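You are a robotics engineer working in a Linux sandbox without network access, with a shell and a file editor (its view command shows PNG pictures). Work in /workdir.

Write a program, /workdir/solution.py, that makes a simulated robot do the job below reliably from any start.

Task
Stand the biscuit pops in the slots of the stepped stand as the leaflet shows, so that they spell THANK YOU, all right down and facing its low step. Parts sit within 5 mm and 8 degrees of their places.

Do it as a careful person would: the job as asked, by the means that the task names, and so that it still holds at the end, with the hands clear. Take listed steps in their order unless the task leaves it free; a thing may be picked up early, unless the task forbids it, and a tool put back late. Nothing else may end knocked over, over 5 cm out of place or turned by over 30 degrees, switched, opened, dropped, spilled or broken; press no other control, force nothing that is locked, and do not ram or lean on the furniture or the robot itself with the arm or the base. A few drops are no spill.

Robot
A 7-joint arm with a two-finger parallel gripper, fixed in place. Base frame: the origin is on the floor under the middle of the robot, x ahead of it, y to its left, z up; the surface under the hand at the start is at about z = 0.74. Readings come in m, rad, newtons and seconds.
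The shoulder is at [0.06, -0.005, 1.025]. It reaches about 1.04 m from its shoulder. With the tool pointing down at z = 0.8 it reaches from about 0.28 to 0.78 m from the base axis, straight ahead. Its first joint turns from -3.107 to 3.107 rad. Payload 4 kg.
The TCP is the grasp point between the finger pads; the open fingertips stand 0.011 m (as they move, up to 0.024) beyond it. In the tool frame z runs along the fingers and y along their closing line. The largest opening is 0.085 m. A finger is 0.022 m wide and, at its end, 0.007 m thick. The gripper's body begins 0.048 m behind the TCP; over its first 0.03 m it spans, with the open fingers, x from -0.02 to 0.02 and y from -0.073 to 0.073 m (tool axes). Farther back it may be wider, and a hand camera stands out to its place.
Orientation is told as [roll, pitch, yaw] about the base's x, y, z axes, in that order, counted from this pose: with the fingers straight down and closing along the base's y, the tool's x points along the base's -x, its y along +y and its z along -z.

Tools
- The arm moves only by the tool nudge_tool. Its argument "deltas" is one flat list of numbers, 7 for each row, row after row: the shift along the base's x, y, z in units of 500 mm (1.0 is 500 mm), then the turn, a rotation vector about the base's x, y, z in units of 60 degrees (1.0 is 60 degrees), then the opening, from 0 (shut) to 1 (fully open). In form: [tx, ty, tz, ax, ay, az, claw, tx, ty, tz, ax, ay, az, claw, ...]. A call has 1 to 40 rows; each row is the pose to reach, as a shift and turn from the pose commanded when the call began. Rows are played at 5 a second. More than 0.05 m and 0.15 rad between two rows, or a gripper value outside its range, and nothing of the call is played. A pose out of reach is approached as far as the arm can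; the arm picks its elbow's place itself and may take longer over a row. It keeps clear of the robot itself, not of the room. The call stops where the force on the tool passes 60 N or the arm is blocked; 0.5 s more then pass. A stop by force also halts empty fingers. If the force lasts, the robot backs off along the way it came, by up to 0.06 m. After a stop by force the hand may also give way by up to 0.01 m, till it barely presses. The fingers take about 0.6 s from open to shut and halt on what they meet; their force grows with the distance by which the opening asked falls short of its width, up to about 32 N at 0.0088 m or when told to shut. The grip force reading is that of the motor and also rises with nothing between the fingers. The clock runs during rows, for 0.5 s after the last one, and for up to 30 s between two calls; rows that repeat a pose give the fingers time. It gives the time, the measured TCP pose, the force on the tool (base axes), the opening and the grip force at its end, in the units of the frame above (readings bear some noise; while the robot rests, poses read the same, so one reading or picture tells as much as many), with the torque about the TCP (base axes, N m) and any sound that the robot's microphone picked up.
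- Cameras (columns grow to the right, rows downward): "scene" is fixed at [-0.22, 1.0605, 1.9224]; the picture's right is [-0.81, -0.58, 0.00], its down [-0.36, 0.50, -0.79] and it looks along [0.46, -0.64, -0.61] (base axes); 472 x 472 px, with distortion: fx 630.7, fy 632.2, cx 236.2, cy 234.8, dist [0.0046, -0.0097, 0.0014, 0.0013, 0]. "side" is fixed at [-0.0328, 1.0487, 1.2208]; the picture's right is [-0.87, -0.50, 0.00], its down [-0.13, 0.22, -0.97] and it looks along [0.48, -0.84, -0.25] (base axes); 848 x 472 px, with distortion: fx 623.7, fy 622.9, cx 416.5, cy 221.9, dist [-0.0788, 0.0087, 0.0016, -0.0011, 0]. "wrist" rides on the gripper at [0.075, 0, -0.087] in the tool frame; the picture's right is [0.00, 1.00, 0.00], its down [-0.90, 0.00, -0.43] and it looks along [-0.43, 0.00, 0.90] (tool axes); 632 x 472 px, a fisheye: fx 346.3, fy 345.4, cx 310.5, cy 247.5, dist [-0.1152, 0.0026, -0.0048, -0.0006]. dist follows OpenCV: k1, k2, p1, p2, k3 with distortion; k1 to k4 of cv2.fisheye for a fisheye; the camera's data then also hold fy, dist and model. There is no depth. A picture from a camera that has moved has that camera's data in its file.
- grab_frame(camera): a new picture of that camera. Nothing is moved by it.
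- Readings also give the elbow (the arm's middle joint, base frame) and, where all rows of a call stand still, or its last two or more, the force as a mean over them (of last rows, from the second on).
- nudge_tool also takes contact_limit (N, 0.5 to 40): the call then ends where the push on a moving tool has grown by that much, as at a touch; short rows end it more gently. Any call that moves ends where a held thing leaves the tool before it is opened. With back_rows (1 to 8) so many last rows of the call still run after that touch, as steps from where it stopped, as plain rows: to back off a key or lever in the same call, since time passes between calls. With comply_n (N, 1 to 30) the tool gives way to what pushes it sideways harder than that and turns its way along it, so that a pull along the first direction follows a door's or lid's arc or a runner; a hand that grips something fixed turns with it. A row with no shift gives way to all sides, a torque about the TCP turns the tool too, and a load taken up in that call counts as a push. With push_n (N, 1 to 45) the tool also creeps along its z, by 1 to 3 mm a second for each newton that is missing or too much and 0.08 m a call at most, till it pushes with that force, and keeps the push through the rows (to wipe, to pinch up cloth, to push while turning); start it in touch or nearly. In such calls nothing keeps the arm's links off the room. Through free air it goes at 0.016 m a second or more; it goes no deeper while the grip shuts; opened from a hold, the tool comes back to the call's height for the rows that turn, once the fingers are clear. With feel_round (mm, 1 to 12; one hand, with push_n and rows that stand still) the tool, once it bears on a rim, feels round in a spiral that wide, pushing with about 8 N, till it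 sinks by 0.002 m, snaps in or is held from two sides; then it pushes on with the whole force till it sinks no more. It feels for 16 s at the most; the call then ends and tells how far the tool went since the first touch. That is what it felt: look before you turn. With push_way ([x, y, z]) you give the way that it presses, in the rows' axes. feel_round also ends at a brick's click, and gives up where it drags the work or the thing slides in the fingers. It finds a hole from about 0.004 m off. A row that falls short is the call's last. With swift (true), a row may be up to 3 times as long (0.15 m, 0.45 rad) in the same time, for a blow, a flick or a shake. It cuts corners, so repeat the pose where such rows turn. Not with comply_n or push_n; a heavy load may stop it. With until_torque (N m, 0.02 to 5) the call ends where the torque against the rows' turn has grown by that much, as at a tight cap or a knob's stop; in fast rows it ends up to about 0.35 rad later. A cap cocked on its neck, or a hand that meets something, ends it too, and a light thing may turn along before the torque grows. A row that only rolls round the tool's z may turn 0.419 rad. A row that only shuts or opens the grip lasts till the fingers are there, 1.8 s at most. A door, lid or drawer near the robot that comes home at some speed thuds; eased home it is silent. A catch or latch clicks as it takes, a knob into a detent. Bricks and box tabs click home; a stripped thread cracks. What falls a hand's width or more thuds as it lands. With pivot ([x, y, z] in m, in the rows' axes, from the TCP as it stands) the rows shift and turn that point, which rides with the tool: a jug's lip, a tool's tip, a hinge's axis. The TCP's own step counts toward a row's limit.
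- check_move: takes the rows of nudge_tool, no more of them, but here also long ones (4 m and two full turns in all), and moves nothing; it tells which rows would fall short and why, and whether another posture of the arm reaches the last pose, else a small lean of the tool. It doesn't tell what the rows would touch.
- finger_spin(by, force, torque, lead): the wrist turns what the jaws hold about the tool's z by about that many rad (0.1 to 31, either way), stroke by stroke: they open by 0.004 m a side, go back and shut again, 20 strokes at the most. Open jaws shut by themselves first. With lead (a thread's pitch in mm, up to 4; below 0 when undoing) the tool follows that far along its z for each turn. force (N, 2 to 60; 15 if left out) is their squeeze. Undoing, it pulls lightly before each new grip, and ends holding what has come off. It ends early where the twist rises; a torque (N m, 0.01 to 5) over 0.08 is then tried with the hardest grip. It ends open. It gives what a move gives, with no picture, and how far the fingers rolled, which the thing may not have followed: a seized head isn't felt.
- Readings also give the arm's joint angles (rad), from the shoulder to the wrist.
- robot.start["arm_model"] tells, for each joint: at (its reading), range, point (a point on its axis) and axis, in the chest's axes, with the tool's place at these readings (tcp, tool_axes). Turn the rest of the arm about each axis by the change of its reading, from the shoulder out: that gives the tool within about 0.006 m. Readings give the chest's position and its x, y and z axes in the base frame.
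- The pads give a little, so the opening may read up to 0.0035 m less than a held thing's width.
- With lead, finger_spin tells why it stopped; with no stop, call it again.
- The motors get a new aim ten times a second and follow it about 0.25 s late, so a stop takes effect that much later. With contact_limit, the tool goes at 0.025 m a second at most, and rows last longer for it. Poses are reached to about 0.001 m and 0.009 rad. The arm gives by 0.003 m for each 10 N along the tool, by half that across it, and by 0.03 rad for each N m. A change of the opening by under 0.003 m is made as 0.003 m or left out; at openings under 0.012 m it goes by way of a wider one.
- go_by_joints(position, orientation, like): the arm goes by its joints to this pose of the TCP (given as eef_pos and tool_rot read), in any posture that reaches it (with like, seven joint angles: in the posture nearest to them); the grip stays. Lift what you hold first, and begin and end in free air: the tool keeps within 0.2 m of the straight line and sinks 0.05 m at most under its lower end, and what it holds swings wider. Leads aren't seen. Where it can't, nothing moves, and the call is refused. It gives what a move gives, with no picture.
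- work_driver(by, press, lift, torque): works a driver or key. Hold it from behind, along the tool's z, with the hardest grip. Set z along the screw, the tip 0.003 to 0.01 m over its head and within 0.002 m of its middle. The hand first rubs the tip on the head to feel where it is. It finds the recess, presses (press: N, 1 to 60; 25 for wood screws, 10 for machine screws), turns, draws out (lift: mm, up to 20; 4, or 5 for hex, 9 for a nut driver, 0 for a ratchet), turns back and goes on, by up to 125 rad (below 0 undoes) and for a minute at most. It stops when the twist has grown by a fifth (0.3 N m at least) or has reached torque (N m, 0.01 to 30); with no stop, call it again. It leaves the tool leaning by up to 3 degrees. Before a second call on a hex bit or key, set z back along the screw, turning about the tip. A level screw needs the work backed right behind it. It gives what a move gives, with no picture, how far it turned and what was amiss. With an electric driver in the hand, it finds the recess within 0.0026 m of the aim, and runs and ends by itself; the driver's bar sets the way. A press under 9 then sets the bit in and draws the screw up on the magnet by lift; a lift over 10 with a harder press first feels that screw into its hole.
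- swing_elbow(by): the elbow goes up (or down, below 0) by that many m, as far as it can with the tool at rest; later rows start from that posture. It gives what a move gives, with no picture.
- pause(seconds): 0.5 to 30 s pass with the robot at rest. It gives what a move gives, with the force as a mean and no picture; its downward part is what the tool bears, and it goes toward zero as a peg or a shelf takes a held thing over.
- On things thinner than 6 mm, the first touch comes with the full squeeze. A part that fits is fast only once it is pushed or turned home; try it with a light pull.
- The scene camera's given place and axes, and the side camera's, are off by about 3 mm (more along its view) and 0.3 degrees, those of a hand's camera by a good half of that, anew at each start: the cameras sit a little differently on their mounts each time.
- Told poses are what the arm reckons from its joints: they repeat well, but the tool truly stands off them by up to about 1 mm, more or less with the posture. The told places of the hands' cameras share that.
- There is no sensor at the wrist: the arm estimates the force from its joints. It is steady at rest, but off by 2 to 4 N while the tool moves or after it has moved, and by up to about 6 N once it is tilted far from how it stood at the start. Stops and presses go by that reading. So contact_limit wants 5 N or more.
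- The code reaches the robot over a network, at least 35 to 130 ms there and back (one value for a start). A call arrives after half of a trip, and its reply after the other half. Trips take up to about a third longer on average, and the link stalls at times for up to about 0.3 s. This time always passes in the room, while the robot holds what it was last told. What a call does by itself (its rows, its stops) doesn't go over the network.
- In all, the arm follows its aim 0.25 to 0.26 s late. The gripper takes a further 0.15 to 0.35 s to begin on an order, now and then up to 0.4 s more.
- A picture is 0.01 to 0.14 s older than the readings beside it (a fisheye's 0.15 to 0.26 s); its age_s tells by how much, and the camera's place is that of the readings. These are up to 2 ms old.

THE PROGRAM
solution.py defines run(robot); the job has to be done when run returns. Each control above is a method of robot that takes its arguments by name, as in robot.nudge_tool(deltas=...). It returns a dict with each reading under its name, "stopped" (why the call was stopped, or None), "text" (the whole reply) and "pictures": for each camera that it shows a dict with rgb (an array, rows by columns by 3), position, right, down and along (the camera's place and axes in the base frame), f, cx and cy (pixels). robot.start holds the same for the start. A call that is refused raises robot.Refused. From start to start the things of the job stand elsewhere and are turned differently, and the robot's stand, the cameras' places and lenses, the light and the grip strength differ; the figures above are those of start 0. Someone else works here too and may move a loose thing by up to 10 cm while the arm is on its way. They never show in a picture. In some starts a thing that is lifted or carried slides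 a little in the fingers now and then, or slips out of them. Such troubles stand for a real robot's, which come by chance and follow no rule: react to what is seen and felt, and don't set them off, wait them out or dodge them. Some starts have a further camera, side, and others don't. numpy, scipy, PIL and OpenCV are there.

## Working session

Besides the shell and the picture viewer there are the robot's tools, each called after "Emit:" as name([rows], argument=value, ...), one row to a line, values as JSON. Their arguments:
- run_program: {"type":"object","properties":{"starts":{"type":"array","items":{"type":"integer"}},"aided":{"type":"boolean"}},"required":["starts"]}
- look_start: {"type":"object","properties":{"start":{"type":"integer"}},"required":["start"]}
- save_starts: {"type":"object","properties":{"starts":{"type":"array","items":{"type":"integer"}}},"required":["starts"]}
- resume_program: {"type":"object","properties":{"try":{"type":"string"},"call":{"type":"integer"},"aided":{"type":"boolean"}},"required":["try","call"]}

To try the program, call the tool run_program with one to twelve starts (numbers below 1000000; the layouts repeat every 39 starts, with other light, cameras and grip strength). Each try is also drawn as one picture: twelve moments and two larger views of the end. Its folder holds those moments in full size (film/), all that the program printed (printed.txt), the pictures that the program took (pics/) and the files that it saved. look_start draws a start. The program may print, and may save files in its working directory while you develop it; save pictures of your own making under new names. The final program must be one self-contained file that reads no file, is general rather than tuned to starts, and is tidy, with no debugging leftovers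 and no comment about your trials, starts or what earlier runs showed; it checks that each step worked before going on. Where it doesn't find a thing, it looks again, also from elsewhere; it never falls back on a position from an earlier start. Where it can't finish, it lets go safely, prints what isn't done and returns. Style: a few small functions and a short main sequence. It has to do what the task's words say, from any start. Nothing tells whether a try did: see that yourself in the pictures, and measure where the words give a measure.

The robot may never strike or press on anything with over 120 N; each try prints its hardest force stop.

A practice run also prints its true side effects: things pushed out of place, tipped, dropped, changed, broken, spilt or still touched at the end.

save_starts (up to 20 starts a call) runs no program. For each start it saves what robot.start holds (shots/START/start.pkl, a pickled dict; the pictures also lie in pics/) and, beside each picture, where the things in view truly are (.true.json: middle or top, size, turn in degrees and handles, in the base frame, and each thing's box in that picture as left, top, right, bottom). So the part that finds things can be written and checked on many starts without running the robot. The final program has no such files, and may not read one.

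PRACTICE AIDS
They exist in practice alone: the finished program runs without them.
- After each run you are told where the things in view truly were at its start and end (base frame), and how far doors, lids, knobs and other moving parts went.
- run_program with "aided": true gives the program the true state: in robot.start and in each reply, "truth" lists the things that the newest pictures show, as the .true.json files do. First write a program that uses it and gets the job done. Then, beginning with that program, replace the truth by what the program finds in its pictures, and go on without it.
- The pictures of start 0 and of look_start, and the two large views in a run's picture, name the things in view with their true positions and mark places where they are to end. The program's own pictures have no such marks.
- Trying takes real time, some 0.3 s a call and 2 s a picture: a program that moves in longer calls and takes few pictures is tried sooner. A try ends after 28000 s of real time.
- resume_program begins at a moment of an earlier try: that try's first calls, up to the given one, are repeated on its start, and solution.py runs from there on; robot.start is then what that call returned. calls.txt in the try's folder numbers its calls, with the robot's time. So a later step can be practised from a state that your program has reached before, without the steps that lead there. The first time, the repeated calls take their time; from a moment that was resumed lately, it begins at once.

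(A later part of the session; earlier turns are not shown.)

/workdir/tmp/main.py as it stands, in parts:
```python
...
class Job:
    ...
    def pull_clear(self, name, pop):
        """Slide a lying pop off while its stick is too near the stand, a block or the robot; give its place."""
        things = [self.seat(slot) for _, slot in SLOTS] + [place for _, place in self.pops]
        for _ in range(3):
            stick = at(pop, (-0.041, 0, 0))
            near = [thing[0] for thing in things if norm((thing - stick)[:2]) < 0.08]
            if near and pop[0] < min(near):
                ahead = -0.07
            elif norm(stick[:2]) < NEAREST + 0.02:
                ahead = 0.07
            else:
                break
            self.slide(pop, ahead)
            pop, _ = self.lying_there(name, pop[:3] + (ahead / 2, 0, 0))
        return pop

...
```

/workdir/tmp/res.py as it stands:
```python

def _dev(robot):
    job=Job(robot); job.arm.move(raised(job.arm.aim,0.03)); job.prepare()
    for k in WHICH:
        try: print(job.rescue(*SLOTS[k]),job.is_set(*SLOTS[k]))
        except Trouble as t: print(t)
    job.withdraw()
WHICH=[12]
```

Emit:
resume_program(try="044_start43", call=229)

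```text
start 43: the program ran to its end; ended at 659 s after 61 calls; force stops 0; side effects: none; picture: runs/047_start43/film.png
truly, at the start (base frame, m): stepped stand middle [0.601, 0.098, 0.795], turned -95.0 degrees; teddy biscuit pop middle [0.631, 0.42, 0.794], turned -89.0 degrees; flower biscuit pop middle [0.652, -0.267, 0.793], turned -90.0 degrees; teddy biscuit pop middle [0.575, -0.18, 0.794], turned -90.0 degrees; letter t biscuit pop middle [0.554, 0.389, 0.794], turned -89.0 degrees; letter h biscuit pop middle [0.632, 0.304, 0.794], turned -89.0 degrees; letter a biscuit pop middle [0.651, -0.151, 0.794], turned -90.0 degrees; letter n biscuit pop middle [0.575, -0.238, 0.794], turned -90.0 degrees; letter k biscuit pop middle [0.629, 0.478, 0.794], turned -89.0 degrees; heart biscuit pop middle [0.555, 0.447, 0.793], turned -89.0 degrees; letter y biscuit pop middle [0.575, -0.122, 0.794], turned -90.0 degrees; letter o biscuit pop middle [0.631, 0.362, 0.794], turned -89.0 degrees; letter u biscuit pop middle [0.555, 0.331, 0.794], turned -89.0 degrees; heart biscuit pop middle [0.651, -0.209, 0.793], turned -90.0 degrees; waiting block middle [0.616, -0.195, 0.754], turned -90.0 degrees
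truly, at the end (base frame, m): stepped stand middle [0.601, 0.098, 0.795], turned -95.0 degrees; teddy biscuit pop middle [0.64, 0.014, 0.876], turned -95.0 degrees; flower biscuit pop middle [0.648, 0.094, 0.875], turned -95.0 degrees; teddy biscuit pop middle [0.655, 0.174, 0.876], turned -95.0 degrees; letter t biscuit pop middle [0.607, 0.206, 0.836], turned -95.0 degrees; letter h biscuit pop middle [0.602, 0.153, 0.836], turned -95.0 degrees; letter a biscuit pop middle [0.597, 0.099, 0.836], turned -95.0 degrees; letter n biscuit pop middle [0.314, -0.028, 0.746], turned -84.0 degrees; letter k biscuit pop middle [0.629, 0.478, 0.794], turned -89.0 degrees; heart biscuit pop middle [0.554, 0.447, 0.793], turned -89.0 degrees; letter y biscuit pop middle [0.575, -0.122, 0.794], turned -90.0 degrees; letter o biscuit pop middle [0.631, 0.362, 0.794], turned -89.0 degrees; letter u biscuit pop middle [0.555, 0.331, 0.794], turned -89.0 degrees; heart biscuit pop middle [0.651, -0.209, 0.793], turned -90.0 degrees; waiting block middle [0.616, -0.195, 0.754], turned -90.0 degrees
[650s] the fingers closed on nothing
```

```bash
cd /workdir && tail -46 runs/047_start43/out.txt | cut -c1-260
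```

```text
  #23 t574.9 feel 20 p [0.3001, -0.0274, 0.7817] F [-0.5, -0.5, -0.9] T [0.01, -0.08, 0.05] o 0.0115 0.1 j [0.59, 0.64, 1.0, 2.53, -1.2, 0.57, -1.8]  
FEEL touch_down -0.3
  #24 t576.9 feel 13 p [0.3001, -0.0274, 0.7752] F [0.0, -0.5, 1.3] T [0.04, 0.0, 0.02] o 0.0115 0.0 j [0.4, 0.56, 0.7, 2.53, -1.15, 0.38, -1.9] stopped in row 7: the force on the tool changed by as much as was asked; the commanded pose now lies on the row's l
FEEL touch_down 11.2
  #25 t581.5 wipe 20 p [0.3389, -0.0273, 0.7752] F [-1.6, -0.4, 4.8] T [-0.06, 0.12, -0.05] o 0.0115 0.1 j [0.46, 0.62, 0.77, 2.41, -1.03, 0.48, -2.06]  
  #26 t585.2 wipe 15 p [0.3698, -0.0273, 0.7737] F [-1.2, -1.5, 5.0] T [0.18, 0.13, -0.01] o 0.0115 0.0 j [0.48, 0.66, 0.79, 2.31, -0.98, 0.55, -2.14]  
  #27 t586.6 wipe 4 p [0.3697, -0.0276, 0.8121] F [1.2, -1.1, -0.9] T [0.16, 0.22, -0.01] o 0.0115 0.1 j [0.59, 0.58, 0.94, 2.29, -0.81, 0.65, -2.29]  
  #28 t591.2 go 20 p [0.3743, -0.0405, 0.9561] F [0.8, -1.3, 0.1] T [0.22, 0.14, 0.05] o 0.0115 0.1 j [0.59, 0.16, 0.84, 2.05, -0.14, 1.0, -0.78]  
  #29 t595.8 go 20 p [0.3804, -0.0576, 0.9586] F [-0.9, -0.3, -0.6] T [0.04, -0.1, -0.02] o 0.0115 0.1 j [0.24, 0.15, 0.49, 2.02, -0.08, 0.99, 1.86]  
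  #30 t597.3 go 4 p [0.38, -0.0572, 0.9584] F [0.1, -0.4, -0.5] T [0.11, 0.05, 0.0] o 0.0115 0.0 j [0.25, 0.15, 0.49, 2.02, -0.08, 0.99, 1.86]  
  #31 PIC 7 look_from looks_down
LYING 0.78 [ 0.3404 -0.0256  0.74    0.1047]
LYING 0.27 [ 0.3154 -0.0432  0.74   -0.2945]
  #32 t602.5 go 20 p [0.3328, -0.0435, 0.9565] F [0.9, -0.5, -0.7] T [0.15, 0.16, 0.07] o 0.0215 0.0 j [0.42, 0.04, 0.62, 2.15, -0.03, 0.97, -0.58]  
  #33 t607.1 go 20 p [0.2888, -0.0315, 0.8744] F [0.6, -0.9, 1.0] T [0.17, 0.16, 0.19] o 0.0215 0.0 j [0.38, 0.13, 0.59, 2.43, -0.13, 0.61, -2.72]  
  #34 t608.2 go 2 p [0.2888, -0.0314, 0.8745] F [0.2, -1.2, 0.7] T [0.21, 0.09, 0.16] o 0.0215 0.1 j [0.38, 0.12, 0.59, 2.43, -0.13, 0.61, -2.72]  
  #35 t613.1 feel 20 p [0.2909, -0.0313, 0.7764] F [-1.2, 0.1, -0.5] T [0.09, -0.12, 0.21] o 0.0215 0.0 j [-0.19, 0.48, -0.05, 2.53, 0.12, 0.13, -3.0]  
FEEL touch_down 0.4
  #36 t614.1 feel 13 p [0.2914, -0.0317, 0.7751] F [-0.9, -2.2, -0.2] T [0.37, -0.07, 0.2] o 0.0215 0.0 j [-0.19, 0.49, -0.05, 2.53, 0.12, 0.13, -3.0]  
FEEL touch_down 17.1
  #37 t615.5 go 3 p [0.2903, -0.0306, 0.7771] F [1.0, -1.2, -0.5] T [0.33, 0.15, 0.06] o 0.0215 0.0 j [-0.15, 0.48, -0.02, 2.53, 0.11, 0.14, -3.02]  
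  #38 t617.3 fingers 3 p [0.2903, -0.0306, 0.7771] F [1.0, -1.1, -0.5] T [0.32, 0.15, 0.06] o 0.0135 0.0 j [-0.15, 0.48, -0.02, 2.53, 0.11, 0.14, -3.02]  
  #39 t619.2 fingers 3 p [0.2903, -0.0306, 0.7771] F [0.9, -1.2, -0.5] T [0.33, 0.14, 0.07] o 0.0092 0.1 j [-0.15, 0.48, -0.02, 2.53, 0.11, 0.14, -3.02]  
  #40 t621.0 fingers 3 p [0.2903, -0.0306, 0.7771] F [1.0, -1.2, -0.5] T [0.31, 0.15, 0.06] o 0.0145 0.1 j [-0.15, 0.48, -0.02, 2.53, 0.11, 0.14, -3.02]  
  #41 t622.7 fingers 3 p [0.2903, -0.0306, 0.7771] F [1.0, -1.2, -0.4] T [0.31, 0.15, 0.07] o 0.0088 0.1 j [-0.15, 0.48, -0.02, 2.53, 0.11, 0.14, -3.02]  
  #42 t624.3 fingers 3 p [0.2903, -0.0306, 0.7771] F [0.9, -1.2, -0.4] T [0.32, 0.14, 0.07] o 0.0135 0.2 j [-0.15, 0.48, -0.02, 2.53, 0.11, 0.14, -3.02]  
  #43 t626.1 fingers 3 p [0.2903, -0.0306, 0.7771] F [1.0, -1.1, -0.5] T [0.31, 0.15, 0.06] o 0.0095 0.1 j [-0.15, 0.48, -0.02, 2.53, 0.11, 0.14, -3.02]  
  #44 t627.8 fingers 3 p [0.2903, -0.0306, 0.7771] F [1.0, -1.1, -0.5] T [0.32, 0.15, 0.06] o 0.0135 0.1 j [-0.15, 0.48, -0.02, 2.53, 0.11, 0.14, -3.02]  
  #45 t629.4 fingers 3 p [0.2903, -0.0306, 0.7771] F [1.0, -1.1, -0.5] T [0.32, 0.16, 0.06] o 0.0092 0.1 j [-0.15, 0.48, -0.02, 2.53, 0.11, 0.14, -3.02]  
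  #46 t631.0 fingers 3 p [0.2903, -0.0306, 0.7771] F [0.9, -1.2, -0.5] T [0.33, 0.14, 0.06] o 0.0145 0.0 j [-0.15, 0.48, -0.02, 2.53, 0.11, 0.14, -3.02]  
  #47 t632.6 fingers 3 p [0.2903, -0.0306, 0.7771] F [1.0, -1.2, -0.4] T [0.33, 0.15, 0.06] o 0.0088 0.0 j [-0.15, 0.48, -0.02, 2.53, 0.11, 0.14, -3.02]  
  #48 t634.4 fingers 3 p [0.2903, -0.0306, 0.7771] F [1.0, -1.1, -0.4] T [0.33, 0.16, 0.07] o 0.0135 0.0 j [-0.15, 0.48, -0.02, 2.53, 0.11, 0.14, -3.02]  
  #49 t636.0 fingers 3 p [0.2903, -0.0306, 0.7771] F [1.0, -1.1, -0.4] T [0.31, 0.17, 0.07] o 0.0075 0.0 j [-0.15, 0.48, -0.02, 2.53, 0.11, 0.14, -3.02]  
  #50 t637.9 fingers 3 p [0.2903, -0.0306, 0.7771] F [1.0, -1.2, -0.4] T [0.34, 0.16, 0.07] o 0.0135 0.0 j [-0.15, 0.48, -0.02, 2.53, 0.11, 0.14, -3.02]  
  #51 t639.7 fingers 3 p [0.2903, -0.0306, 0.7771] F [1.0, -1.1, -0.4] T [0.33, 0.16, 0.07] o 0.0073 0.0 j [-0.15, 0.48, -0.02, 2.53, 0.11, 0.14, -3.02]  
  #52 t641.3 fingers 3 p [0.2903, -0.0306, 0.7771] F [1.0, -1.1, -0.4] T [0.32, 0.15, 0.06] o 0.014 0.0 j [-0.15, 0.48, -0.02, 2.53, 0.11, 0.14, -3.02]  
  #53 t643.3 fingers 3 p [0.2903, -0.0306, 0.7771] F [1.0, -1.1, -0.4] T [0.33, 0.17, 0.06] o 0.0085 0.1 j [-0.15, 0.48, -0.02, 2.53, 0.11, 0.14, -3.02]  
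  #54 t644.8 fingers 3 p [0.2903, -0.0306, 0.7771] F [1.0, -1.1, -0.3] T [0.32, 0.16, 0.07] o 0.0145 0.1 j [-0.15, 0.48, -0.02, 2.53, 0.11, 0.14, -3.02]  
  #55 t646.6 fingers 3 p [0.2903, -0.0306, 0.7771] F [1.0, -1.1, -0.4] T [0.32, 0.15, 0.07] o 0.0067 0.0 j [-0.15, 0.48, -0.02, 2.53, 0.11, 0.14, -3.02]  
  #56 t648.4 fingers 3 p [0.2903, -0.0306, 0.7771] F [1.0, -1.1, -0.4] T [0.33, 0.15, 0.08] o 0.014 0.1 j [-0.15, 0.48, -0.02, 2.53, 0.11, 0.14, -3.02]  
  #57 t650.2 fingers 3 p [0.2903, -0.0306, 0.7771] F [1.0, -1.1, -0.4] T [0.33, 0.14, 0.07] o 0.008 0.0 j [-0.15, 0.48, -0.02, 2.53, 0.11, 0.14, -3.02]  
PRINT the fingers closed on nothing
  #58 t652.0 fingers 3 p [0.2903, -0.0306, 0.7771] F [0.9, -1.1, -0.4] T [0.33, 0.13, 0.08] o 0.022 0.0 j [-0.15, 0.48, -0.02, 2.53, 0.11, 0.14, -3.02]  
  #59 t653.2 withdraw 3 p [0.2886, -0.0311, 0.8118] F [-0.1, -2.3, 0.6] T [0.46, 0.05, 0.04] o 0.022 0.1 j [-0.18, 0.34, -0.06, 2.5, 0.08, 0.3, -2.99]  
  #60 t657.6 withdraw 19 p [0.4198, 0.0004, 1.0805] F [-1.0, -1.0, -0.5] T [0.06, -0.15, 0.09] o 0.022 0.1 j [-0.06, 0.12, -0.07, 1.62, 0.01, 1.4, -1.58]  
  #61 t658.5 joints [0.4198, 0.0004, 1.0806] None
```

```bash
cd /workdir && sed -i 's/elif norm(stick\[:2\]) < NEAREST + 0.02:/elif norm(stick[:2]) < NEAREST + 0.045:/' tmp/main.py && cat tmp/main.py tmp/dev.py tmp/res.py > solution.py && sed -i 's/^WHICH=.*/WHICH=[6]/' solution.py; grep -n NEAREST tmp/main.py
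```

```text
31:SHOULDER, WRIST, REACH, NEAREST = np.array([0.06, 0, 1.025]), 0.31, 0.722, 0.28
568:            elif norm(stick[:2]) < NEAREST + 0.045:
578:        return norm(place[:2]) > NEAREST and abs(place[1] - self.stand[1]) < 0.5
```

Emit:
resume_program(try="044_start43", call=229)

```text
start 43: the program ran to its end; ended at 759 s after 101 calls; force stops 0; side effects: none; picture: runs/048_start43/film.png
truly, at the start (base frame, m): stepped stand middle [0.601, 0.098, 0.795], turned -95.0 degrees; teddy biscuit pop middle [0.631, 0.42, 0.794], turned -89.0 degrees; flower biscuit pop middle [0.652, -0.267, 0.793], turned -90.0 degrees; teddy biscuit pop middle [0.575, -0.18, 0.794], turned -90.0 degrees; letter t biscuit pop middle [0.554, 0.389, 0.794], turned -89.0 degrees; letter h biscuit pop middle [0.632, 0.304, 0.794], turned -89.0 degrees; letter a biscuit pop middle [0.651, -0.151, 0.794], turned -90.0 degrees; letter n biscuit pop middle [0.575, -0.238, 0.794], turned -90.0 degrees; letter k biscuit pop middle [0.629, 0.478, 0.794], turned -89.0 degrees; heart biscuit pop middle [0.555, 0.447, 0.793], turned -89.0 degrees; letter y biscuit pop middle [0.575, -0.122, 0.794], turned -90.0 degrees; letter o biscuit pop middle [0.631, 0.362, 0.794], turned -89.0 degrees; letter u biscuit pop middle [0.555, 0.331, 0.794], turned -89.0 degrees; heart biscuit pop middle [0.651, -0.209, 0.793], turned -90.0 degrees; waiting block middle [0.616, -0.195, 0.754], turned -90.0 degrees
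truly, at the end (base frame, m): stepped stand middle [0.601, 0.098, 0.795], turned -95.0 degrees; teddy biscuit pop middle [0.64, 0.014, 0.876], turned -95.0 degrees; flower biscuit pop middle [0.648, 0.094, 0.875], turned -95.0 degrees; teddy biscuit pop middle [0.655, 0.174, 0.876], turned -95.0 degrees; letter t biscuit pop middle [0.607, 0.206, 0.836], turned -95.0 degrees; letter h biscuit pop middle [0.602, 0.153, 0.836], turned -95.0 degrees; letter a biscuit pop middle [0.597, 0.099, 0.836], turned -95.0 degrees; letter n biscuit pop middle [0.592, 0.045, 0.836], turned -95.0 degrees; letter k biscuit pop middle [0.629, 0.478, 0.794], turned -89.0 degrees; heart biscuit pop middle [0.554, 0.447, 0.793], turned -89.0 degrees; letter y biscuit pop middle [0.575, -0.122, 0.794], turned -90.0 degrees; letter o biscuit pop middle [0.631, 0.362, 0.794], turned -89.0 degrees; letter u biscuit pop middle [0.555, 0.331, 0.794], turned -89.0 degrees; heart biscuit pop middle [0.651, -0.209, 0.793], turned -90.0 degrees; waiting block middle [0.616, -0.195, 0.754], turned -90.0 degrees
[749s] True True
```

```bash
cd /workdir && cp tmp/main.py tmp/main_v10.py && cp tmp/main.py solution.py && python3 -c "import solution" && awk 'length>120' solution.py; python3 -m pyflakes solution.py 2>&1 | head; md5sum solution.py
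```

```text
python3.13: No module named pyflakes
35178c39121412bef03c1d090faa4a1d  solution.py
```

Emit:
run_program(starts=[1007,1008,1009,1010,1011,1012,1013,1014,1015,1016,1017,1018])

```text
start 1007: the program ran to its end; ended at 499 s after 284 calls; force stops 0; side effects: none; picture: runs/049_start1007/film.png
truly, at the start (base frame, m): stepped stand middle [0.643, 0.001, 0.795], turned -80.0 degrees; teddy biscuit pop middle [0.688, 0.318, 0.794], turned -92.0 degrees; flower biscuit pop middle [0.689, -0.368, 0.793], turned -88.0 degrees; teddy biscuit pop middle [0.61, -0.283, 0.794], turned -88.0 degrees; letter t biscuit pop middle [0.61, 0.291, 0.794], turned -92.0 degrees; letter h biscuit pop middle [0.683, 0.202, 0.794], turned -92.0 degrees; letter a biscuit pop middle [0.684, -0.252, 0.794], turned -88.0 degrees; letter n biscuit pop middle [0.611, -0.341, 0.794], turned -88.0 degrees; letter k biscuit pop middle [0.689, 0.376, 0.794], turned -92.0 degrees; heart biscuit pop middle [0.613, 0.349, 0.793], turned -92.0 degrees; letter y biscuit pop middle [0.607, -0.226, 0.794], turned -88.0 degrees; letter o biscuit pop middle [0.685, 0.26, 0.794], turned -92.0 degrees; letter u biscuit pop middle [0.608, 0.233, 0.794], turned -92.0 degrees; heart biscuit pop middle [0.687, -0.31, 0.793], turned -88.0 degrees
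truly, at the end (base frame, m): stepped stand middle [0.643, 0.001, 0.795], turned -80.0 degrees; teddy biscuit pop middle [0.703, -0.069, 0.876], turned -80.0 degrees; flower biscuit pop middle [0.689, 0.01, 0.875], turned -80.0 degrees; teddy biscuit pop middle [0.676, 0.089, 0.876], turned -79.0 degrees; letter t biscuit pop middle [0.621, 0.107, 0.836], turned -80.0 degrees; letter h biscuit pop middle [0.63, 0.054, 0.836], turned -80.0 degrees; letter a biscuit pop middle [0.639, 0.001, 0.836], turned -80.0 degrees; letter n biscuit pop middle [0.649, -0.053, 0.836], turned -80.0 degrees; letter k biscuit pop middle [0.658, -0.105, 0.836], turned -80.0 degrees; heart biscuit pop middle [0.61, -0.114, 0.795], turned -80.0 degrees; letter y biscuit pop middle [0.581, 0.045, 0.796], turned -80.0 degrees; letter o biscuit pop middle [0.59, -0.008, 0.796], turned -80.0 degrees; letter u biscuit pop middle [0.599, -0.061, 0.796], turned -80.0 degrees; heart biscuit pop middle [0.573, 0.101, 0.795], turned -80.0 degrees
All pops stand in their slots.

start 1008: the program ran to its end; ended at 489 s after 266 calls; force stops 0; side effects: none; picture: runs/049_start1008/film.png
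truly, at the start (base frame, m): stepped stand middle [0.622, 0.05, 0.795], turned -92.0 degrees; teddy biscuit pop middle [0.67, 0.374, 0.794], turned -88.0 degrees; flower biscuit pop middle [0.712, -0.304, 0.793], turned -65.0 degrees; teddy biscuit pop middle [0.606, -0.256, 0.794], turned -65.0 degrees; letter t biscuit pop middle [0.594, 0.343, 0.794], turned -88.0 degrees; letter h biscuit pop middle [0.672, 0.258, 0.794], turned -88.0 degrees; letter a biscuit pop middle [0.662, -0.199, 0.794], turned -65.0 degrees; letter n biscuit pop middle [0.63, -0.309, 0.794], turned -65.0 degrees; letter k biscuit pop middle [0.667, 0.432, 0.794], turned -88.0 degrees; heart biscuit pop middle [0.593, 0.401, 0.793], turned -88.0 degrees; letter y biscuit pop middle [0.581, -0.204, 0.794], turned -65.0 degrees; letter o biscuit pop middle [0.671, 0.316, 0.794], turned -88.0 degrees; letter u biscuit pop middle [0.596, 0.285, 0.794], turned -88.0 degrees; heart biscuit pop middle [0.687, -0.251, 0.793], turned -65.0 degrees; drying block middle [0.635, 0.344, 0.754], turned -88.0 degrees
truly, at the end (base frame, m): stepped stand middle [0.622, 0.05, 0.795], turned -92.0 degrees; teddy biscuit pop middle [0.666, -0.031, 0.876], turned -92.0 degrees; flower biscuit pop middle [0.668, 0.048, 0.875], turned -92.0 degrees; teddy biscuit pop middle [0.672, 0.128, 0.876], turned -91.0 degrees; letter t biscuit pop middle [0.625, 0.158, 0.836], turned -92.0 degrees; letter h biscuit pop middle [0.62, 0.104, 0.836], turned -92.0 degrees; letter a biscuit pop middle [0.621, 0.049, 0.836], turned -92.0 degrees; letter n biscuit pop middle [0.616, -0.004, 0.836], turned -92.0 degrees; letter k biscuit pop middle [0.614, -0.058, 0.836], turned -92.0 degrees; heart biscuit pop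 middle [0.565, -0.057, 0.795], turned -92.0 degrees; letter y biscuit pop middle [0.57, 0.106, 0.796], turned -92.0 degrees; letter o biscuit pop middle [0.568, 0.052, 0.796], turned -92.0 degrees; letter u biscuit pop middle [0.566, -0.002, 0.796], turned -92.0 degrees; heart biscuit pop middle [0.572, 0.16, 0.795], turned -92.0 degrees
All pops stand in their slots.

start 1009: the program ran to its end; ended at 500 s after 274 calls; force stops 0; side effects: none; picture: runs/049_start1009/film.png
truly, at the start (base frame, m): stepped stand middle [0.579, -0.113, 0.795], turned -89.0 degrees; teddy biscuit pop middle [0.627, 0.21, 0.794], turned -95.0 degrees; flower biscuit pop middle [0.647, -0.464, 0.793], turned -90.0 degrees; teddy biscuit pop middle [0.572, -0.377, 0.794], turned -90.0 degrees; letter t biscuit pop middle [0.548, 0.188, 0.794], turned -95.0 degrees; letter h biscuit pop middle [0.616, 0.094, 0.794], turned -95.0 degrees; letter a biscuit pop middle [0.647, -0.348, 0.794], turned -90.0 degrees; letter n biscuit pop middle [0.571, -0.435, 0.794], turned -90.0 degrees; letter k biscuit pop middle [0.632, 0.268, 0.794], turned -95.0 degrees; heart biscuit pop middle [0.554, 0.245, 0.793], turned -95.0 degrees; letter y biscuit pop middle [0.571, -0.319, 0.794], turned -90.0 degrees; letter o biscuit pop middle [0.621, 0.152, 0.794], turned -95.0 degrees; letter u biscuit pop middle [0.543, 0.13, 0.794], turned -95.0 degrees; heart biscuit pop middle [0.648, -0.406, 0.793], turned -90.0 degrees; waiting block middle [0.612, -0.391, 0.754], turned -90.0 degrees; pop display leaflet middle [0.867, -0.118, 0.873], turned -93.0 degrees
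truly, at the end (base frame, m): stepped stand middle [0.579, -0.113, 0.795], turned -89.0 degrees; teddy biscuit pop middle [0.628, -0.191, 0.876], turned -89.0 degrees; flower biscuit pop middle [0.627, -0.112, 0.875], turned -89.0 degrees; teddy biscuit pop middle [0.624, -0.029, 0.876], turned -89.0 degrees; letter t biscuit pop middle [0.573, -0.004, 0.836], turned -89.0 degrees; letter h biscuit pop middle [0.574, -0.059, 0.836], turned -89.0 degrees; letter a biscuit pop middle [0.576, -0.113, 0.836], turned -89.0 degrees; letter n biscuit pop middle [0.577, -0.166, 0.836], turned -89.0 degrees; letter k biscuit pop middle [0.578, -0.221, 0.836], turned -89.0 degrees; heart biscuit pop middle [0.529, -0.222, 0.795], turned -89.0 degrees; letter y biscuit pop middle [0.524, -0.059, 0.796], turned -89.0 degrees; letter o biscuit pop middle [0.525, -0.114, 0.796], turned -89.0 degrees; letter u biscuit pop middle [0.527, -0.167, 0.796], turned -89.0 degrees; heart biscuit pop middle [0.524, -0.005, 0.795], turned -89.0 degrees; drying block middle [0.59, 0.184, 0.754], turned -95.0 degrees
All pops stand in their slots.

start 1010: the program ran to its end; ended at 827 s after 397 calls; force stops 0; side effects: none; picture: runs/049_start1010/film.png
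truly, at the start (base frame, m): stepped stand middle [0.62, 0.091, 0.795], turned -86.0 degrees; teddy biscuit pop middle [0.67, 0.405, 0.794], turned -84.0 degrees; flower biscuit pop middle [0.719, -0.261, 0.793], turned -77.0 degrees; teddy biscuit pop middle [0.625, -0.194, 0.794], turned -77.0 degrees; letter t biscuit pop middle [0.596, 0.368, 0.794], turned -84.0 degrees; letter h biscuit pop middle [0.681, 0.29, 0.794], turned -84.0 degrees; letter a biscuit pop middle [0.691, -0.148, 0.794], turned -77.0 degrees; letter n biscuit pop middle [0.637, -0.25, 0.794], turned -77.0 degrees; letter k biscuit pop middle [0.663, 0.463, 0.794], turned -84.0 degrees; heart biscuit pop middle [0.591, 0.426, 0.793], turned -84.0 degrees; letter y biscuit pop middle [0.611, -0.137, 0.794], turned -77.0 degrees; letter o biscuit pop middle [0.675, 0.348, 0.794], turned -84.0 degrees; letter u biscuit pop middle [0.603, 0.311, 0.794], turned -84.0 degrees; heart biscuit pop middle [0.705, -0.205, 0.793], turned -77.0 degrees
truly, at the end (base frame, m): stepped stand middle [0.62, 0.091, 0.795], turned -86.0 degrees; teddy biscuit pop middle [0.674, 0.014, 0.876], turned -86.0 degrees; flower biscuit pop middle [0.667, 0.095, 0.875], turned -86.0 degrees; teddy biscuit pop middle [0.661, 0.174, 0.876], turned -85.0 degrees; letter t biscuit pop middle [0.612, 0.198, 0.836], turned -86.0 degrees; letter h biscuit pop middle [0.612, 0.144, 0.836], turned -86.0 degrees; letter a biscuit pop middle [0.617, 0.09, 0.836], turned -86.0 degrees; letter n biscuit pop middle [0.621, 0.036, 0.836], turned -86.0 degrees; letter k biscuit pop middle [0.625, -0.017, 0.836], turned -86.0 degrees; heart biscuit pop middle [0.576, -0.022, 0.795], turned -86.0 degrees; letter y biscuit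 pop middle [0.563, 0.141, 0.796], turned -86.0 degrees; letter o biscuit pop middle [0.567, 0.086, 0.796], turned -86.0 degrees; letter u biscuit pop middle [0.571, 0.032, 0.796], turned -86.0 degrees; heart biscuit pop middle [0.559, 0.194, 0.795], turned -86.0 degrees
U: stopped in row 9: the held thing left the tool; the commanded pose is now the measured one
All pops stand in their slots.

start 1011: the program ran to its end; ended at 507 s after 286 calls; force stops 0; side effects: none; picture: runs/049_start1011/film.png
truly, at the start (base frame, m): stepped stand middle [0.627, 0.039, 0.795], turned -100.0 degrees; teddy biscuit pop middle [0.638, 0.368, 0.794], turned -86.0 degrees; flower biscuit pop middle [0.651, -0.318, 0.793], turned -90.0 degrees; teddy biscuit pop middle [0.575, -0.231, 0.794], turned -90.0 degrees; letter t biscuit pop middle [0.563, 0.335, 0.794], turned -86.0 degrees; letter h biscuit pop middle [0.644, 0.252, 0.794], turned -86.0 degrees; letter a biscuit pop middle [0.651, -0.202, 0.794], turned -90.0 degrees; letter n biscuit pop middle [0.575, -0.289, 0.794], turned -90.0 degrees; letter k biscuit pop middle [0.634, 0.426, 0.794], turned -86.0 degrees; heart biscuit pop middle [0.56, 0.392, 0.793], turned -86.0 degrees; letter y biscuit pop middle [0.575, -0.173, 0.794], turned -90.0 degrees; letter o biscuit pop middle [0.641, 0.31, 0.794], turned -86.0 degrees; letter u biscuit pop middle [0.567, 0.277, 0.794], turned -86.0 degrees; heart biscuit pop middle [0.651, -0.26, 0.793], turned -90.0 degrees; drying block middle [0.605, 0.337, 0.754], turned -86.0 degrees
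truly, at the end (base frame, m): stepped stand middle [0.627, 0.039, 0.795], turned -100.0 degrees; teddy biscuit pop middle [0.66, -0.048, 0.876], turned -100.0 degrees; flower biscuit pop middle [0.673, 0.031, 0.875], turned -99.0 degrees; teddy biscuit pop middle [0.686, 0.112, 0.876], turned -99.0 degrees; letter t biscuit pop middle [0.641, 0.146, 0.836], turned -100.0 degrees; letter h biscuit pop middle [0.633, 0.093, 0.836], turned -100.0 degrees; letter a biscuit pop middle [0.623, 0.041, 0.836], turned -100.0 degrees; letter n biscuit pop middle [0.614, -0.014, 0.836], turned -100.0 degrees; letter k biscuit pop middle [0.605, -0.067, 0.836], turned -100.0 degrees; heart biscuit pop middle [0.556, -0.058, 0.795], turned -100.0 degrees; letter y biscuit pop middle [0.582, 0.102, 0.796], turned -100.0 degrees; letter o biscuit pop middle [0.573, 0.048, 0.796], turned -100.0 degrees; letter u biscuit pop middle [0.565, -0.004, 0.796], turned -100.0 degrees; heart biscuit pop middle [0.593, 0.154, 0.795], turned -100.0 degrees
All pops stand in their slots.

start 1012: the program ran to its end; ended at 449 s after 251 calls; force stops 0; side effects: none; picture: runs/049_start1012/film.png
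truly, at the start (base frame, m): stepped stand middle [0.607, 0.096, 0.795], turned -89.0 degrees; teddy biscuit pop middle [0.619, 0.407, 0.794], turned -86.0 degrees; flower biscuit pop middle [0.614, -0.267, 0.793], turned -99.0 degrees; teddy biscuit pop middle [0.552, -0.17, 0.794], turned -99.0 degrees; letter t biscuit pop middle [0.544, 0.373, 0.794], turned -86.0 degrees; letter h biscuit pop middle [0.625, 0.291, 0.794], turned -86.0 degrees; letter a biscuit pop middle [0.63, -0.153, 0.794], turned -99.0 degrees; letter n biscuit pop middle [0.542, -0.227, 0.794], turned -99.0 degrees; letter k biscuit pop middle [0.614, 0.465, 0.794], turned -86.0 degrees; heart biscuit pop middle [0.541, 0.431, 0.793], turned -86.0 degrees; letter y biscuit pop middle [0.56, -0.113, 0.794], turned -99.0 degrees; letter o biscuit pop middle [0.621, 0.349, 0.794], turned -86.0 degrees; letter u biscuit pop middle [0.547, 0.315, 0.794], turned -86.0 degrees; heart biscuit pop middle [0.623, -0.21, 0.793], turned -99.0 degrees; waiting block middle [0.59, -0.19, 0.754], turned -99.0 degrees
truly, at the end (base frame, m): stepped stand middle [0.607, 0.096, 0.795], turned -89.0 degrees; teddy biscuit pop middle [0.656, 0.016, 0.876], turned -89.0 degrees; flower biscuit pop middle [0.654, 0.097, 0.875], turned -89.0 degrees; teddy biscuit pop middle [0.653, 0.177, 0.876], turned -89.0 degrees; letter t biscuit pop middle [0.601, 0.203, 0.836], turned -89.0 degrees; letter h biscuit pop middle [0.605, 0.15, 0.836], turned -89.0 degrees; letter a biscuit pop middle [0.603, 0.096, 0.836], turned -89.0 degrees; letter n biscuit pop middle [0.604, 0.042, 0.836], turned -89.0 degrees; letter k biscuit pop middle [0.606, -0.012, 0.836], turned -89.0 degrees; heart biscuit pop middle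 [0.556, -0.014, 0.795], turned -89.0 degrees; letter y biscuit pop middle [0.552, 0.148, 0.796], turned -89.0 degrees; letter o biscuit pop middle [0.553, 0.094, 0.796], turned -89.0 degrees; letter u biscuit pop middle [0.554, 0.04, 0.796], turned -89.0 degrees; heart biscuit pop middle [0.553, 0.2, 0.795], turned -89.0 degrees; waiting block middle [0.589, -0.19, 0.754], turned -99.0 degrees
All pops stand in their slots.

start 1013: the program ran to its end; ended at 714 s after 364 calls; force stops 0; side effects: none; picture: runs/049_start1013/film.png
truly, at the start (base frame, m): stepped stand middle [0.625, 0.086, 0.795], turned -83.0 degrees; teddy biscuit pop middle [0.616, 0.423, 0.794], turned -79.0 degrees; flower biscuit pop middle [0.651, -0.268, 0.793], turned -90.0 degrees; teddy biscuit pop middle [0.575, -0.181, 0.794], turned -90.0 degrees; letter t biscuit pop middle [0.545, 0.38, 0.794], turned -79.0 degrees; letter h biscuit pop middle [0.636, 0.308, 0.794], turned -79.0 degrees; letter a biscuit pop middle [0.651, -0.152, 0.794], turned -90.0 degrees; letter n biscuit pop middle [0.575, -0.239, 0.794], turned -90.0 degrees; letter k biscuit pop middle [0.604, 0.479, 0.794], turned -79.0 degrees; heart biscuit pop middle [0.535, 0.437, 0.793], turned -79.0 degrees; letter y biscuit pop middle [0.575, -0.123, 0.794], turned -90.0 degrees; letter o biscuit pop middle [0.625, 0.365, 0.794], turned -79.0 degrees; letter u biscuit pop middle [0.556, 0.323, 0.794], turned -79.0 degrees; heart biscuit pop middle [0.651, -0.21, 0.793], turned -90.0 degrees
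truly, at the end (base frame, m): stepped stand middle [0.625, 0.086, 0.795], turned -83.0 degrees; teddy biscuit pop middle [0.682, 0.012, 0.876], turned -83.0 degrees; flower biscuit pop middle [0.675, 0.092, 0.875], turned -83.0 degrees; teddy biscuit pop middle [0.665, 0.172, 0.876], turned -83.0 degrees; letter t biscuit pop middle [0.607, 0.193, 0.836], turned -83.0 degrees; letter h biscuit pop middle [0.615, 0.14, 0.836], turned -83.0 degrees; letter a biscuit pop middle [0.621, 0.085, 0.836], turned -83.0 degrees; letter n biscuit pop middle [0.632, 0.033, 0.836], turned -83.0 degrees; letter k biscuit pop middle [0.635, -0.021, 0.836], turned -83.0 degrees; heart biscuit pop middle [0.587, -0.027, 0.795], turned -82.0 degrees; letter y biscuit pop middle [0.565, 0.133, 0.796], turned -83.0 degrees; letter o biscuit pop middle [0.572, 0.079, 0.796], turned -83.0 degrees; letter u biscuit pop middle [0.579, 0.025, 0.796], turned -83.0 degrees; heart biscuit pop middle [0.559, 0.187, 0.795], turned -83.0 degrees; waiting block middle [0.616, -0.195, 0.754], turned -90.0 degrees
U: stopped in row 9: the held thing left the tool; the commanded pose is now the measured one
All pops stand in their slots.

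start 1014: the program ran to its end; ended at 512 s after 292 calls; force stops 0; side effects: none; picture: runs/049_start1014/film.png
truly, at the start (base frame, m): stepped stand middle [0.623, -0.017, 0.795], turned -84.0 degrees; teddy biscuit pop middle [0.644, 0.316, 0.794], turned -99.0 degrees; flower biscuit pop middle [0.652, -0.367, 0.793], turned -90.0 degrees; teddy biscuit pop middle [0.576, -0.28, 0.794], turned -90.0 degrees; letter t biscuit pop middle [0.563, 0.3, 0.794], turned -99.0 degrees; letter h biscuit pop middle [0.624, 0.202, 0.794], turned -99.0 degrees; letter a biscuit pop middle [0.651, -0.251, 0.794], turned -90.0 degrees; letter n biscuit pop middle [0.575, -0.338, 0.794], turned -90.0 degrees; letter k biscuit pop middle [0.652, 0.374, 0.794], turned -99.0 degrees; heart biscuit pop middle [0.573, 0.357, 0.793], turned -99.0 degrees; letter y biscuit pop middle [0.575, -0.222, 0.794], turned -90.0 degrees; letter o biscuit pop middle [0.634, 0.259, 0.794], turned -99.0 degrees; letter u biscuit pop middle [0.554, 0.243, 0.794], turned -99.0 degrees; heart biscuit pop middle [0.652, -0.309, 0.793], turned -90.0 degrees; drying block middle [0.604, 0.293, 0.754], turned -99.0 degrees
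truly, at the end (base frame, m): stepped stand middle [0.623, -0.017, 0.795], turned -84.0 degrees; teddy biscuit pop middle [0.678, -0.092, 0.876], turned -84.0 degrees; flower biscuit pop middle [0.67, -0.013, 0.875], turned -84.0 degrees; teddy biscuit pop middle [0.662, 0.068, 0.876], turned -84.0 degrees; letter t biscuit pop middle [0.612, 0.09, 0.836], turned -84.0 degrees; letter h biscuit pop middle [0.614, 0.036, 0.836], turned -84.0 degrees; letter a biscuit pop middle [0.62, -0.017, 0.836], turned -84.0 degrees; letter n biscuit pop middle [0.624, -0.071, 0.836], turned -84.0 degrees; letter k biscuit pop middle [0.63, -0.125, 0.836], turned -84.0 degrees; heart biscuit pop middle [0.581, -0.13, 0.795], turned -84.0 degrees; letter y biscuit pop middle [0.564, 0.031, 0.796], turned -84.0 degrees; letter o biscuit pop middle [0.569, -0.023, 0.796], turned -84.0 degrees; letter u biscuit pop middle [0.575, -0.077, 0.796], turned -84.0 degrees; heart biscuit pop middle [0.56, 0.087, 0.795], turned -84.0 degrees
All pops stand in their slots.

start 1015: the program ran to its end; ended at 448 s after 253 calls; force stops 0; side effects: none; picture: runs/049_start1015/film.png
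truly, at the start (base frame, m): stepped stand middle [0.633, 0.008, 0.795], turned -89.0 degrees; teddy biscuit pop middle [0.641, 0.316, 0.794], turned -93.0 degrees; flower biscuit pop middle [0.652, -0.367, 0.793], turned -90.0 degrees; teddy biscuit pop middle [0.576, -0.28, 0.794], turned -90.0 degrees; letter t biscuit pop middle [0.563, 0.292, 0.794], turned -93.0 degrees; letter h biscuit pop middle [0.634, 0.201, 0.794], turned -93.0 degrees; letter a biscuit pop middle [0.651, -0.251, 0.794], turned -90.0 degrees; letter n biscuit pop middle [0.575, -0.338, 0.794], turned -90.0 degrees; letter k biscuit pop middle [0.644, 0.374, 0.794], turned -93.0 degrees; heart biscuit pop middle [0.567, 0.349, 0.793], turned -93.0 degrees; letter y biscuit pop middle [0.575, -0.222, 0.794], turned -90.0 degrees; letter o biscuit pop middle [0.638, 0.259, 0.794], turned -93.0 degrees; letter u biscuit pop middle [0.56, 0.234, 0.794], turned -93.0 degrees; heart biscuit pop middle [0.652, -0.309, 0.793], turned -90.0 degrees; drying block middle [0.605, 0.289, 0.754], turned -93.0 degrees
truly, at the end (base frame, m): stepped stand middle [0.633, 0.008, 0.795], turned -89.0 degrees; teddy biscuit pop middle [0.682, -0.07, 0.876], turned -89.0 degrees; flower biscuit pop middle [0.681, 0.009, 0.875], turned -89.0 degrees; teddy biscuit pop middle [0.679, 0.089, 0.876], turned -88.0 degrees; letter t biscuit pop middle [0.627, 0.116, 0.836], turned -89.0 degrees; letter h biscuit pop middle [0.628, 0.061, 0.836], turned -89.0 degrees; letter a biscuit pop middle [0.63, 0.008, 0.836], turned -89.0 degrees; letter n biscuit pop middle [0.631, -0.046, 0.836], turned -89.0 degrees; letter k biscuit pop middle [0.636, -0.1, 0.836], turned -89.0 degrees; heart biscuit pop middle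 [0.583, -0.101, 0.795], turned -89.0 degrees; letter y biscuit pop middle [0.578, 0.061, 0.796], turned -89.0 degrees; letter o biscuit pop middle [0.58, 0.007, 0.796], turned -89.0 degrees; letter u biscuit pop middle [0.581, -0.047, 0.796], turned -89.0 degrees; heart biscuit pop middle [0.578, 0.115, 0.795], turned -89.0 degrees
All pops stand in their slots.

start 1016: the program ran to its end; ended at 570 s after 309 calls; force stops 0; side effects: none; picture: runs/049_start1016/film.png
truly, at the start (base frame, m): stepped stand middle [0.64, -0.051, 0.795], turned -98.0 degrees; teddy biscuit pop middle [0.688, 0.27, 0.794], turned -88.0 degrees; flower biscuit pop middle [0.68, -0.413, 0.793], turned -76.0 degrees; teddy biscuit pop middle [0.585, -0.347, 0.794], turned -76.0 degrees; letter t biscuit pop middle [0.612, 0.238, 0.794], turned -88.0 degrees; letter h biscuit pop middle [0.691, 0.154, 0.794], turned -88.0 degrees; letter a biscuit pop middle [0.651, -0.3, 0.794], turned -76.0 degrees; letter n biscuit pop middle [0.599, -0.404, 0.794], turned -76.0 degrees; letter k biscuit pop middle [0.685, 0.328, 0.794], turned -88.0 degrees; heart biscuit pop middle [0.611, 0.296, 0.793], turned -88.0 degrees; letter y biscuit pop middle [0.57, -0.291, 0.794], turned -76.0 degrees; letter o biscuit pop middle [0.689, 0.212, 0.794], turned -88.0 degrees; letter u biscuit pop middle [0.614, 0.18, 0.794], turned -88.0 degrees; heart biscuit pop middle [0.666, -0.356, 0.793], turned -76.0 degrees; drying block middle [0.653, 0.239, 0.754], turned -88.0 degrees
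truly, at the end (base frame, m): stepped stand middle [0.64, -0.051, 0.795], turned -98.0 degrees; teddy biscuit pop middle [0.675, -0.137, 0.876], turned -98.0 degrees; flower biscuit pop middle [0.688, -0.058, 0.875], turned -98.0 degrees; teddy biscuit pop middle [0.699, 0.021, 0.876], turned -98.0 degrees; letter t biscuit pop middle [0.654, 0.056, 0.836], turned -98.0 degrees; letter h biscuit pop middle [0.645, 0.003, 0.836], turned -99.0 degrees; letter a biscuit pop middle [0.637, -0.05, 0.836], turned -98.0 degrees; letter n biscuit pop middle [0.629, -0.104, 0.836], turned -98.0 degrees; letter k biscuit pop middle [0.621, -0.157, 0.836], turned -98.0 degrees; heart biscuit pop middle [0.573, -0.15, 0.795], turned -98.0 degrees; letter y biscuit pop middle [0.595, 0.011, 0.796], turned -98.0 degrees; letter o biscuit pop middle [0.587, -0.043, 0.796], turned -98.0 degrees; letter u biscuit pop middle [0.579, -0.097, 0.796], turned -98.0 degrees; heart biscuit pop middle [0.605, 0.064, 0.795], turned -98.0 degrees
All pops stand in their slots.

start 1017: the program ran to its end; ended at 1125 s after 505 calls; force stops 0; side effects: none; picture: runs/049_start1017/film.png
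truly, at the start (base frame, m): stepped stand middle [0.676, -0.063, 0.795], turned -98.0 degrees; teddy biscuit pop middle [0.703, 0.267, 0.794], turned -94.0 degrees; flower biscuit pop middle [0.702, -0.417, 0.793], turned -90.0 degrees; teddy biscuit pop middle [0.626, -0.33, 0.794], turned -90.0 degrees; letter t biscuit pop middle [0.624, 0.244, 0.794], turned -94.0 degrees; letter h biscuit pop middle [0.694, 0.152, 0.794], turned -94.0 degrees; letter a biscuit pop middle [0.701, -0.301, 0.794], turned -90.0 degrees; letter n biscuit pop middle [0.625, -0.388, 0.794], turned -90.0 degrees; letter k biscuit pop middle [0.706, 0.325, 0.794], turned -94.0 degrees; heart biscuit pop middle [0.629, 0.302, 0.793], turned -94.0 degrees; letter y biscuit pop middle [0.625, -0.272, 0.794], turned -90.0 degrees; letter o biscuit pop middle [0.698, 0.21, 0.794], turned -94.0 degrees; letter u biscuit pop middle [0.62, 0.186, 0.794], turned -94.0 degrees; heart biscuit pop middle [0.702, -0.359, 0.793], turned -90.0 degrees; drying block middle [0.666, 0.241, 0.754], turned -94.0 degrees
truly, at the end (base frame, m): stepped stand middle [0.676, -0.063, 0.795], turned -98.0 degrees; teddy biscuit pop middle [0.71, -0.149, 0.876], turned -98.0 degrees; flower biscuit pop middle [0.722, -0.069, 0.875], turned -98.0 degrees; teddy biscuit pop middle [0.734, 0.009, 0.876], turned -98.0 degrees; letter t biscuit pop middle [0.691, 0.045, 0.836], turned -98.0 degrees; letter h biscuit pop middle [0.68, -0.009, 0.836], turned -98.0 degrees; letter a biscuit pop middle [0.672, -0.062, 0.836], turned -98.0 degrees; letter n biscuit pop middle [0.664, -0.115, 0.836], turned -98.0 degrees; letter k biscuit pop middle [0.66, -0.169, 0.836], turned -98.0 degrees; heart biscuit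 pop middle [0.607, -0.162, 0.795], turned -98.0 degrees; letter y biscuit pop middle [0.634, -0.001, 0.796], turned -98.0 degrees; letter o biscuit pop middle [0.623, -0.055, 0.796], turned -98.0 degrees; letter u biscuit pop middle [0.618, -0.109, 0.796], turned -98.0 degrees; heart biscuit pop middle [0.643, 0.051, 0.795], turned -98.0 degrees
heart: stopped in row 17: the held thing left the tool; the commanded pose is now the measured one
heart: stopped in row 6: the held thing left the tool; the commanded pose is now the measured one
heart: something is in the fingers' way
All pops stand in their slots.

start 1018: the program ran to its end; ended at 471 s after 261 calls; force stops 0; side effects: none; picture: runs/049_start1018/film.png
truly, at the start (base frame, m): stepped stand middle [0.601, 0.098, 0.795], turned -95.0 degrees; teddy biscuit pop middle [0.631, 0.419, 0.794], turned -89.0 degrees; flower biscuit pop middle [0.651, -0.268, 0.793], turned -90.0 degrees; teddy biscuit pop middle [0.575, -0.181, 0.794], turned -90.0 degrees; letter t biscuit pop middle [0.555, 0.389, 0.794], turned -89.0 degrees; letter h biscuit pop middle [0.632, 0.303, 0.794], turned -89.0 degrees; letter a biscuit pop middle [0.651, -0.152, 0.794], turned -90.0 degrees; letter n biscuit pop middle [0.575, -0.239, 0.794], turned -90.0 degrees; letter k biscuit pop middle [0.629, 0.477, 0.794], turned -89.0 degrees; heart biscuit pop middle [0.555, 0.447, 0.793], turned -89.0 degrees; letter y biscuit pop middle [0.575, -0.123, 0.794], turned -90.0 degrees; letter o biscuit pop middle [0.631, 0.361, 0.794], turned -89.0 degrees; letter u biscuit pop middle [0.555, 0.331, 0.794], turned -89.0 degrees; heart biscuit pop middle [0.651, -0.21, 0.793], turned -90.0 degrees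; waiting block middle [0.616, -0.195, 0.754], turned -90.0 degrees
truly, at the end (base frame, m): stepped stand middle [0.601, 0.098, 0.795], turned -95.0 degrees; teddy biscuit pop middle [0.64, 0.012, 0.876], turned -95.0 degrees; flower biscuit pop middle [0.648, 0.094, 0.875], turned -95.0 degrees; teddy biscuit pop middle [0.655, 0.173, 0.876], turned -95.0 degrees; letter t biscuit pop middle [0.607, 0.206, 0.836], turned -95.0 degrees; letter h biscuit pop middle [0.603, 0.153, 0.836], turned -96.0 degrees; letter a biscuit pop middle [0.598, 0.099, 0.836], turned -96.0 degrees; letter n biscuit pop middle [0.592, 0.045, 0.836], turned -95.0 degrees; letter k biscuit pop middle [0.587, -0.009, 0.836], turned -95.0 degrees; heart biscuit pop middle [0.538, -0.005, 0.795], turned -95.0 degrees; letter y biscuit pop middle [0.552, 0.157, 0.796], turned -95.0 degrees; letter o biscuit pop middle [0.547, 0.103, 0.796], turned -95.0 degrees; letter u biscuit pop middle [0.542, 0.049, 0.796], turned -95.0 degrees; heart biscuit pop middle [0.559, 0.21, 0.795], turned -96.0 degrees; waiting block middle [0.616, -0.195, 0.754], turned -90.0 degrees
All pops stand in their slots.
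```

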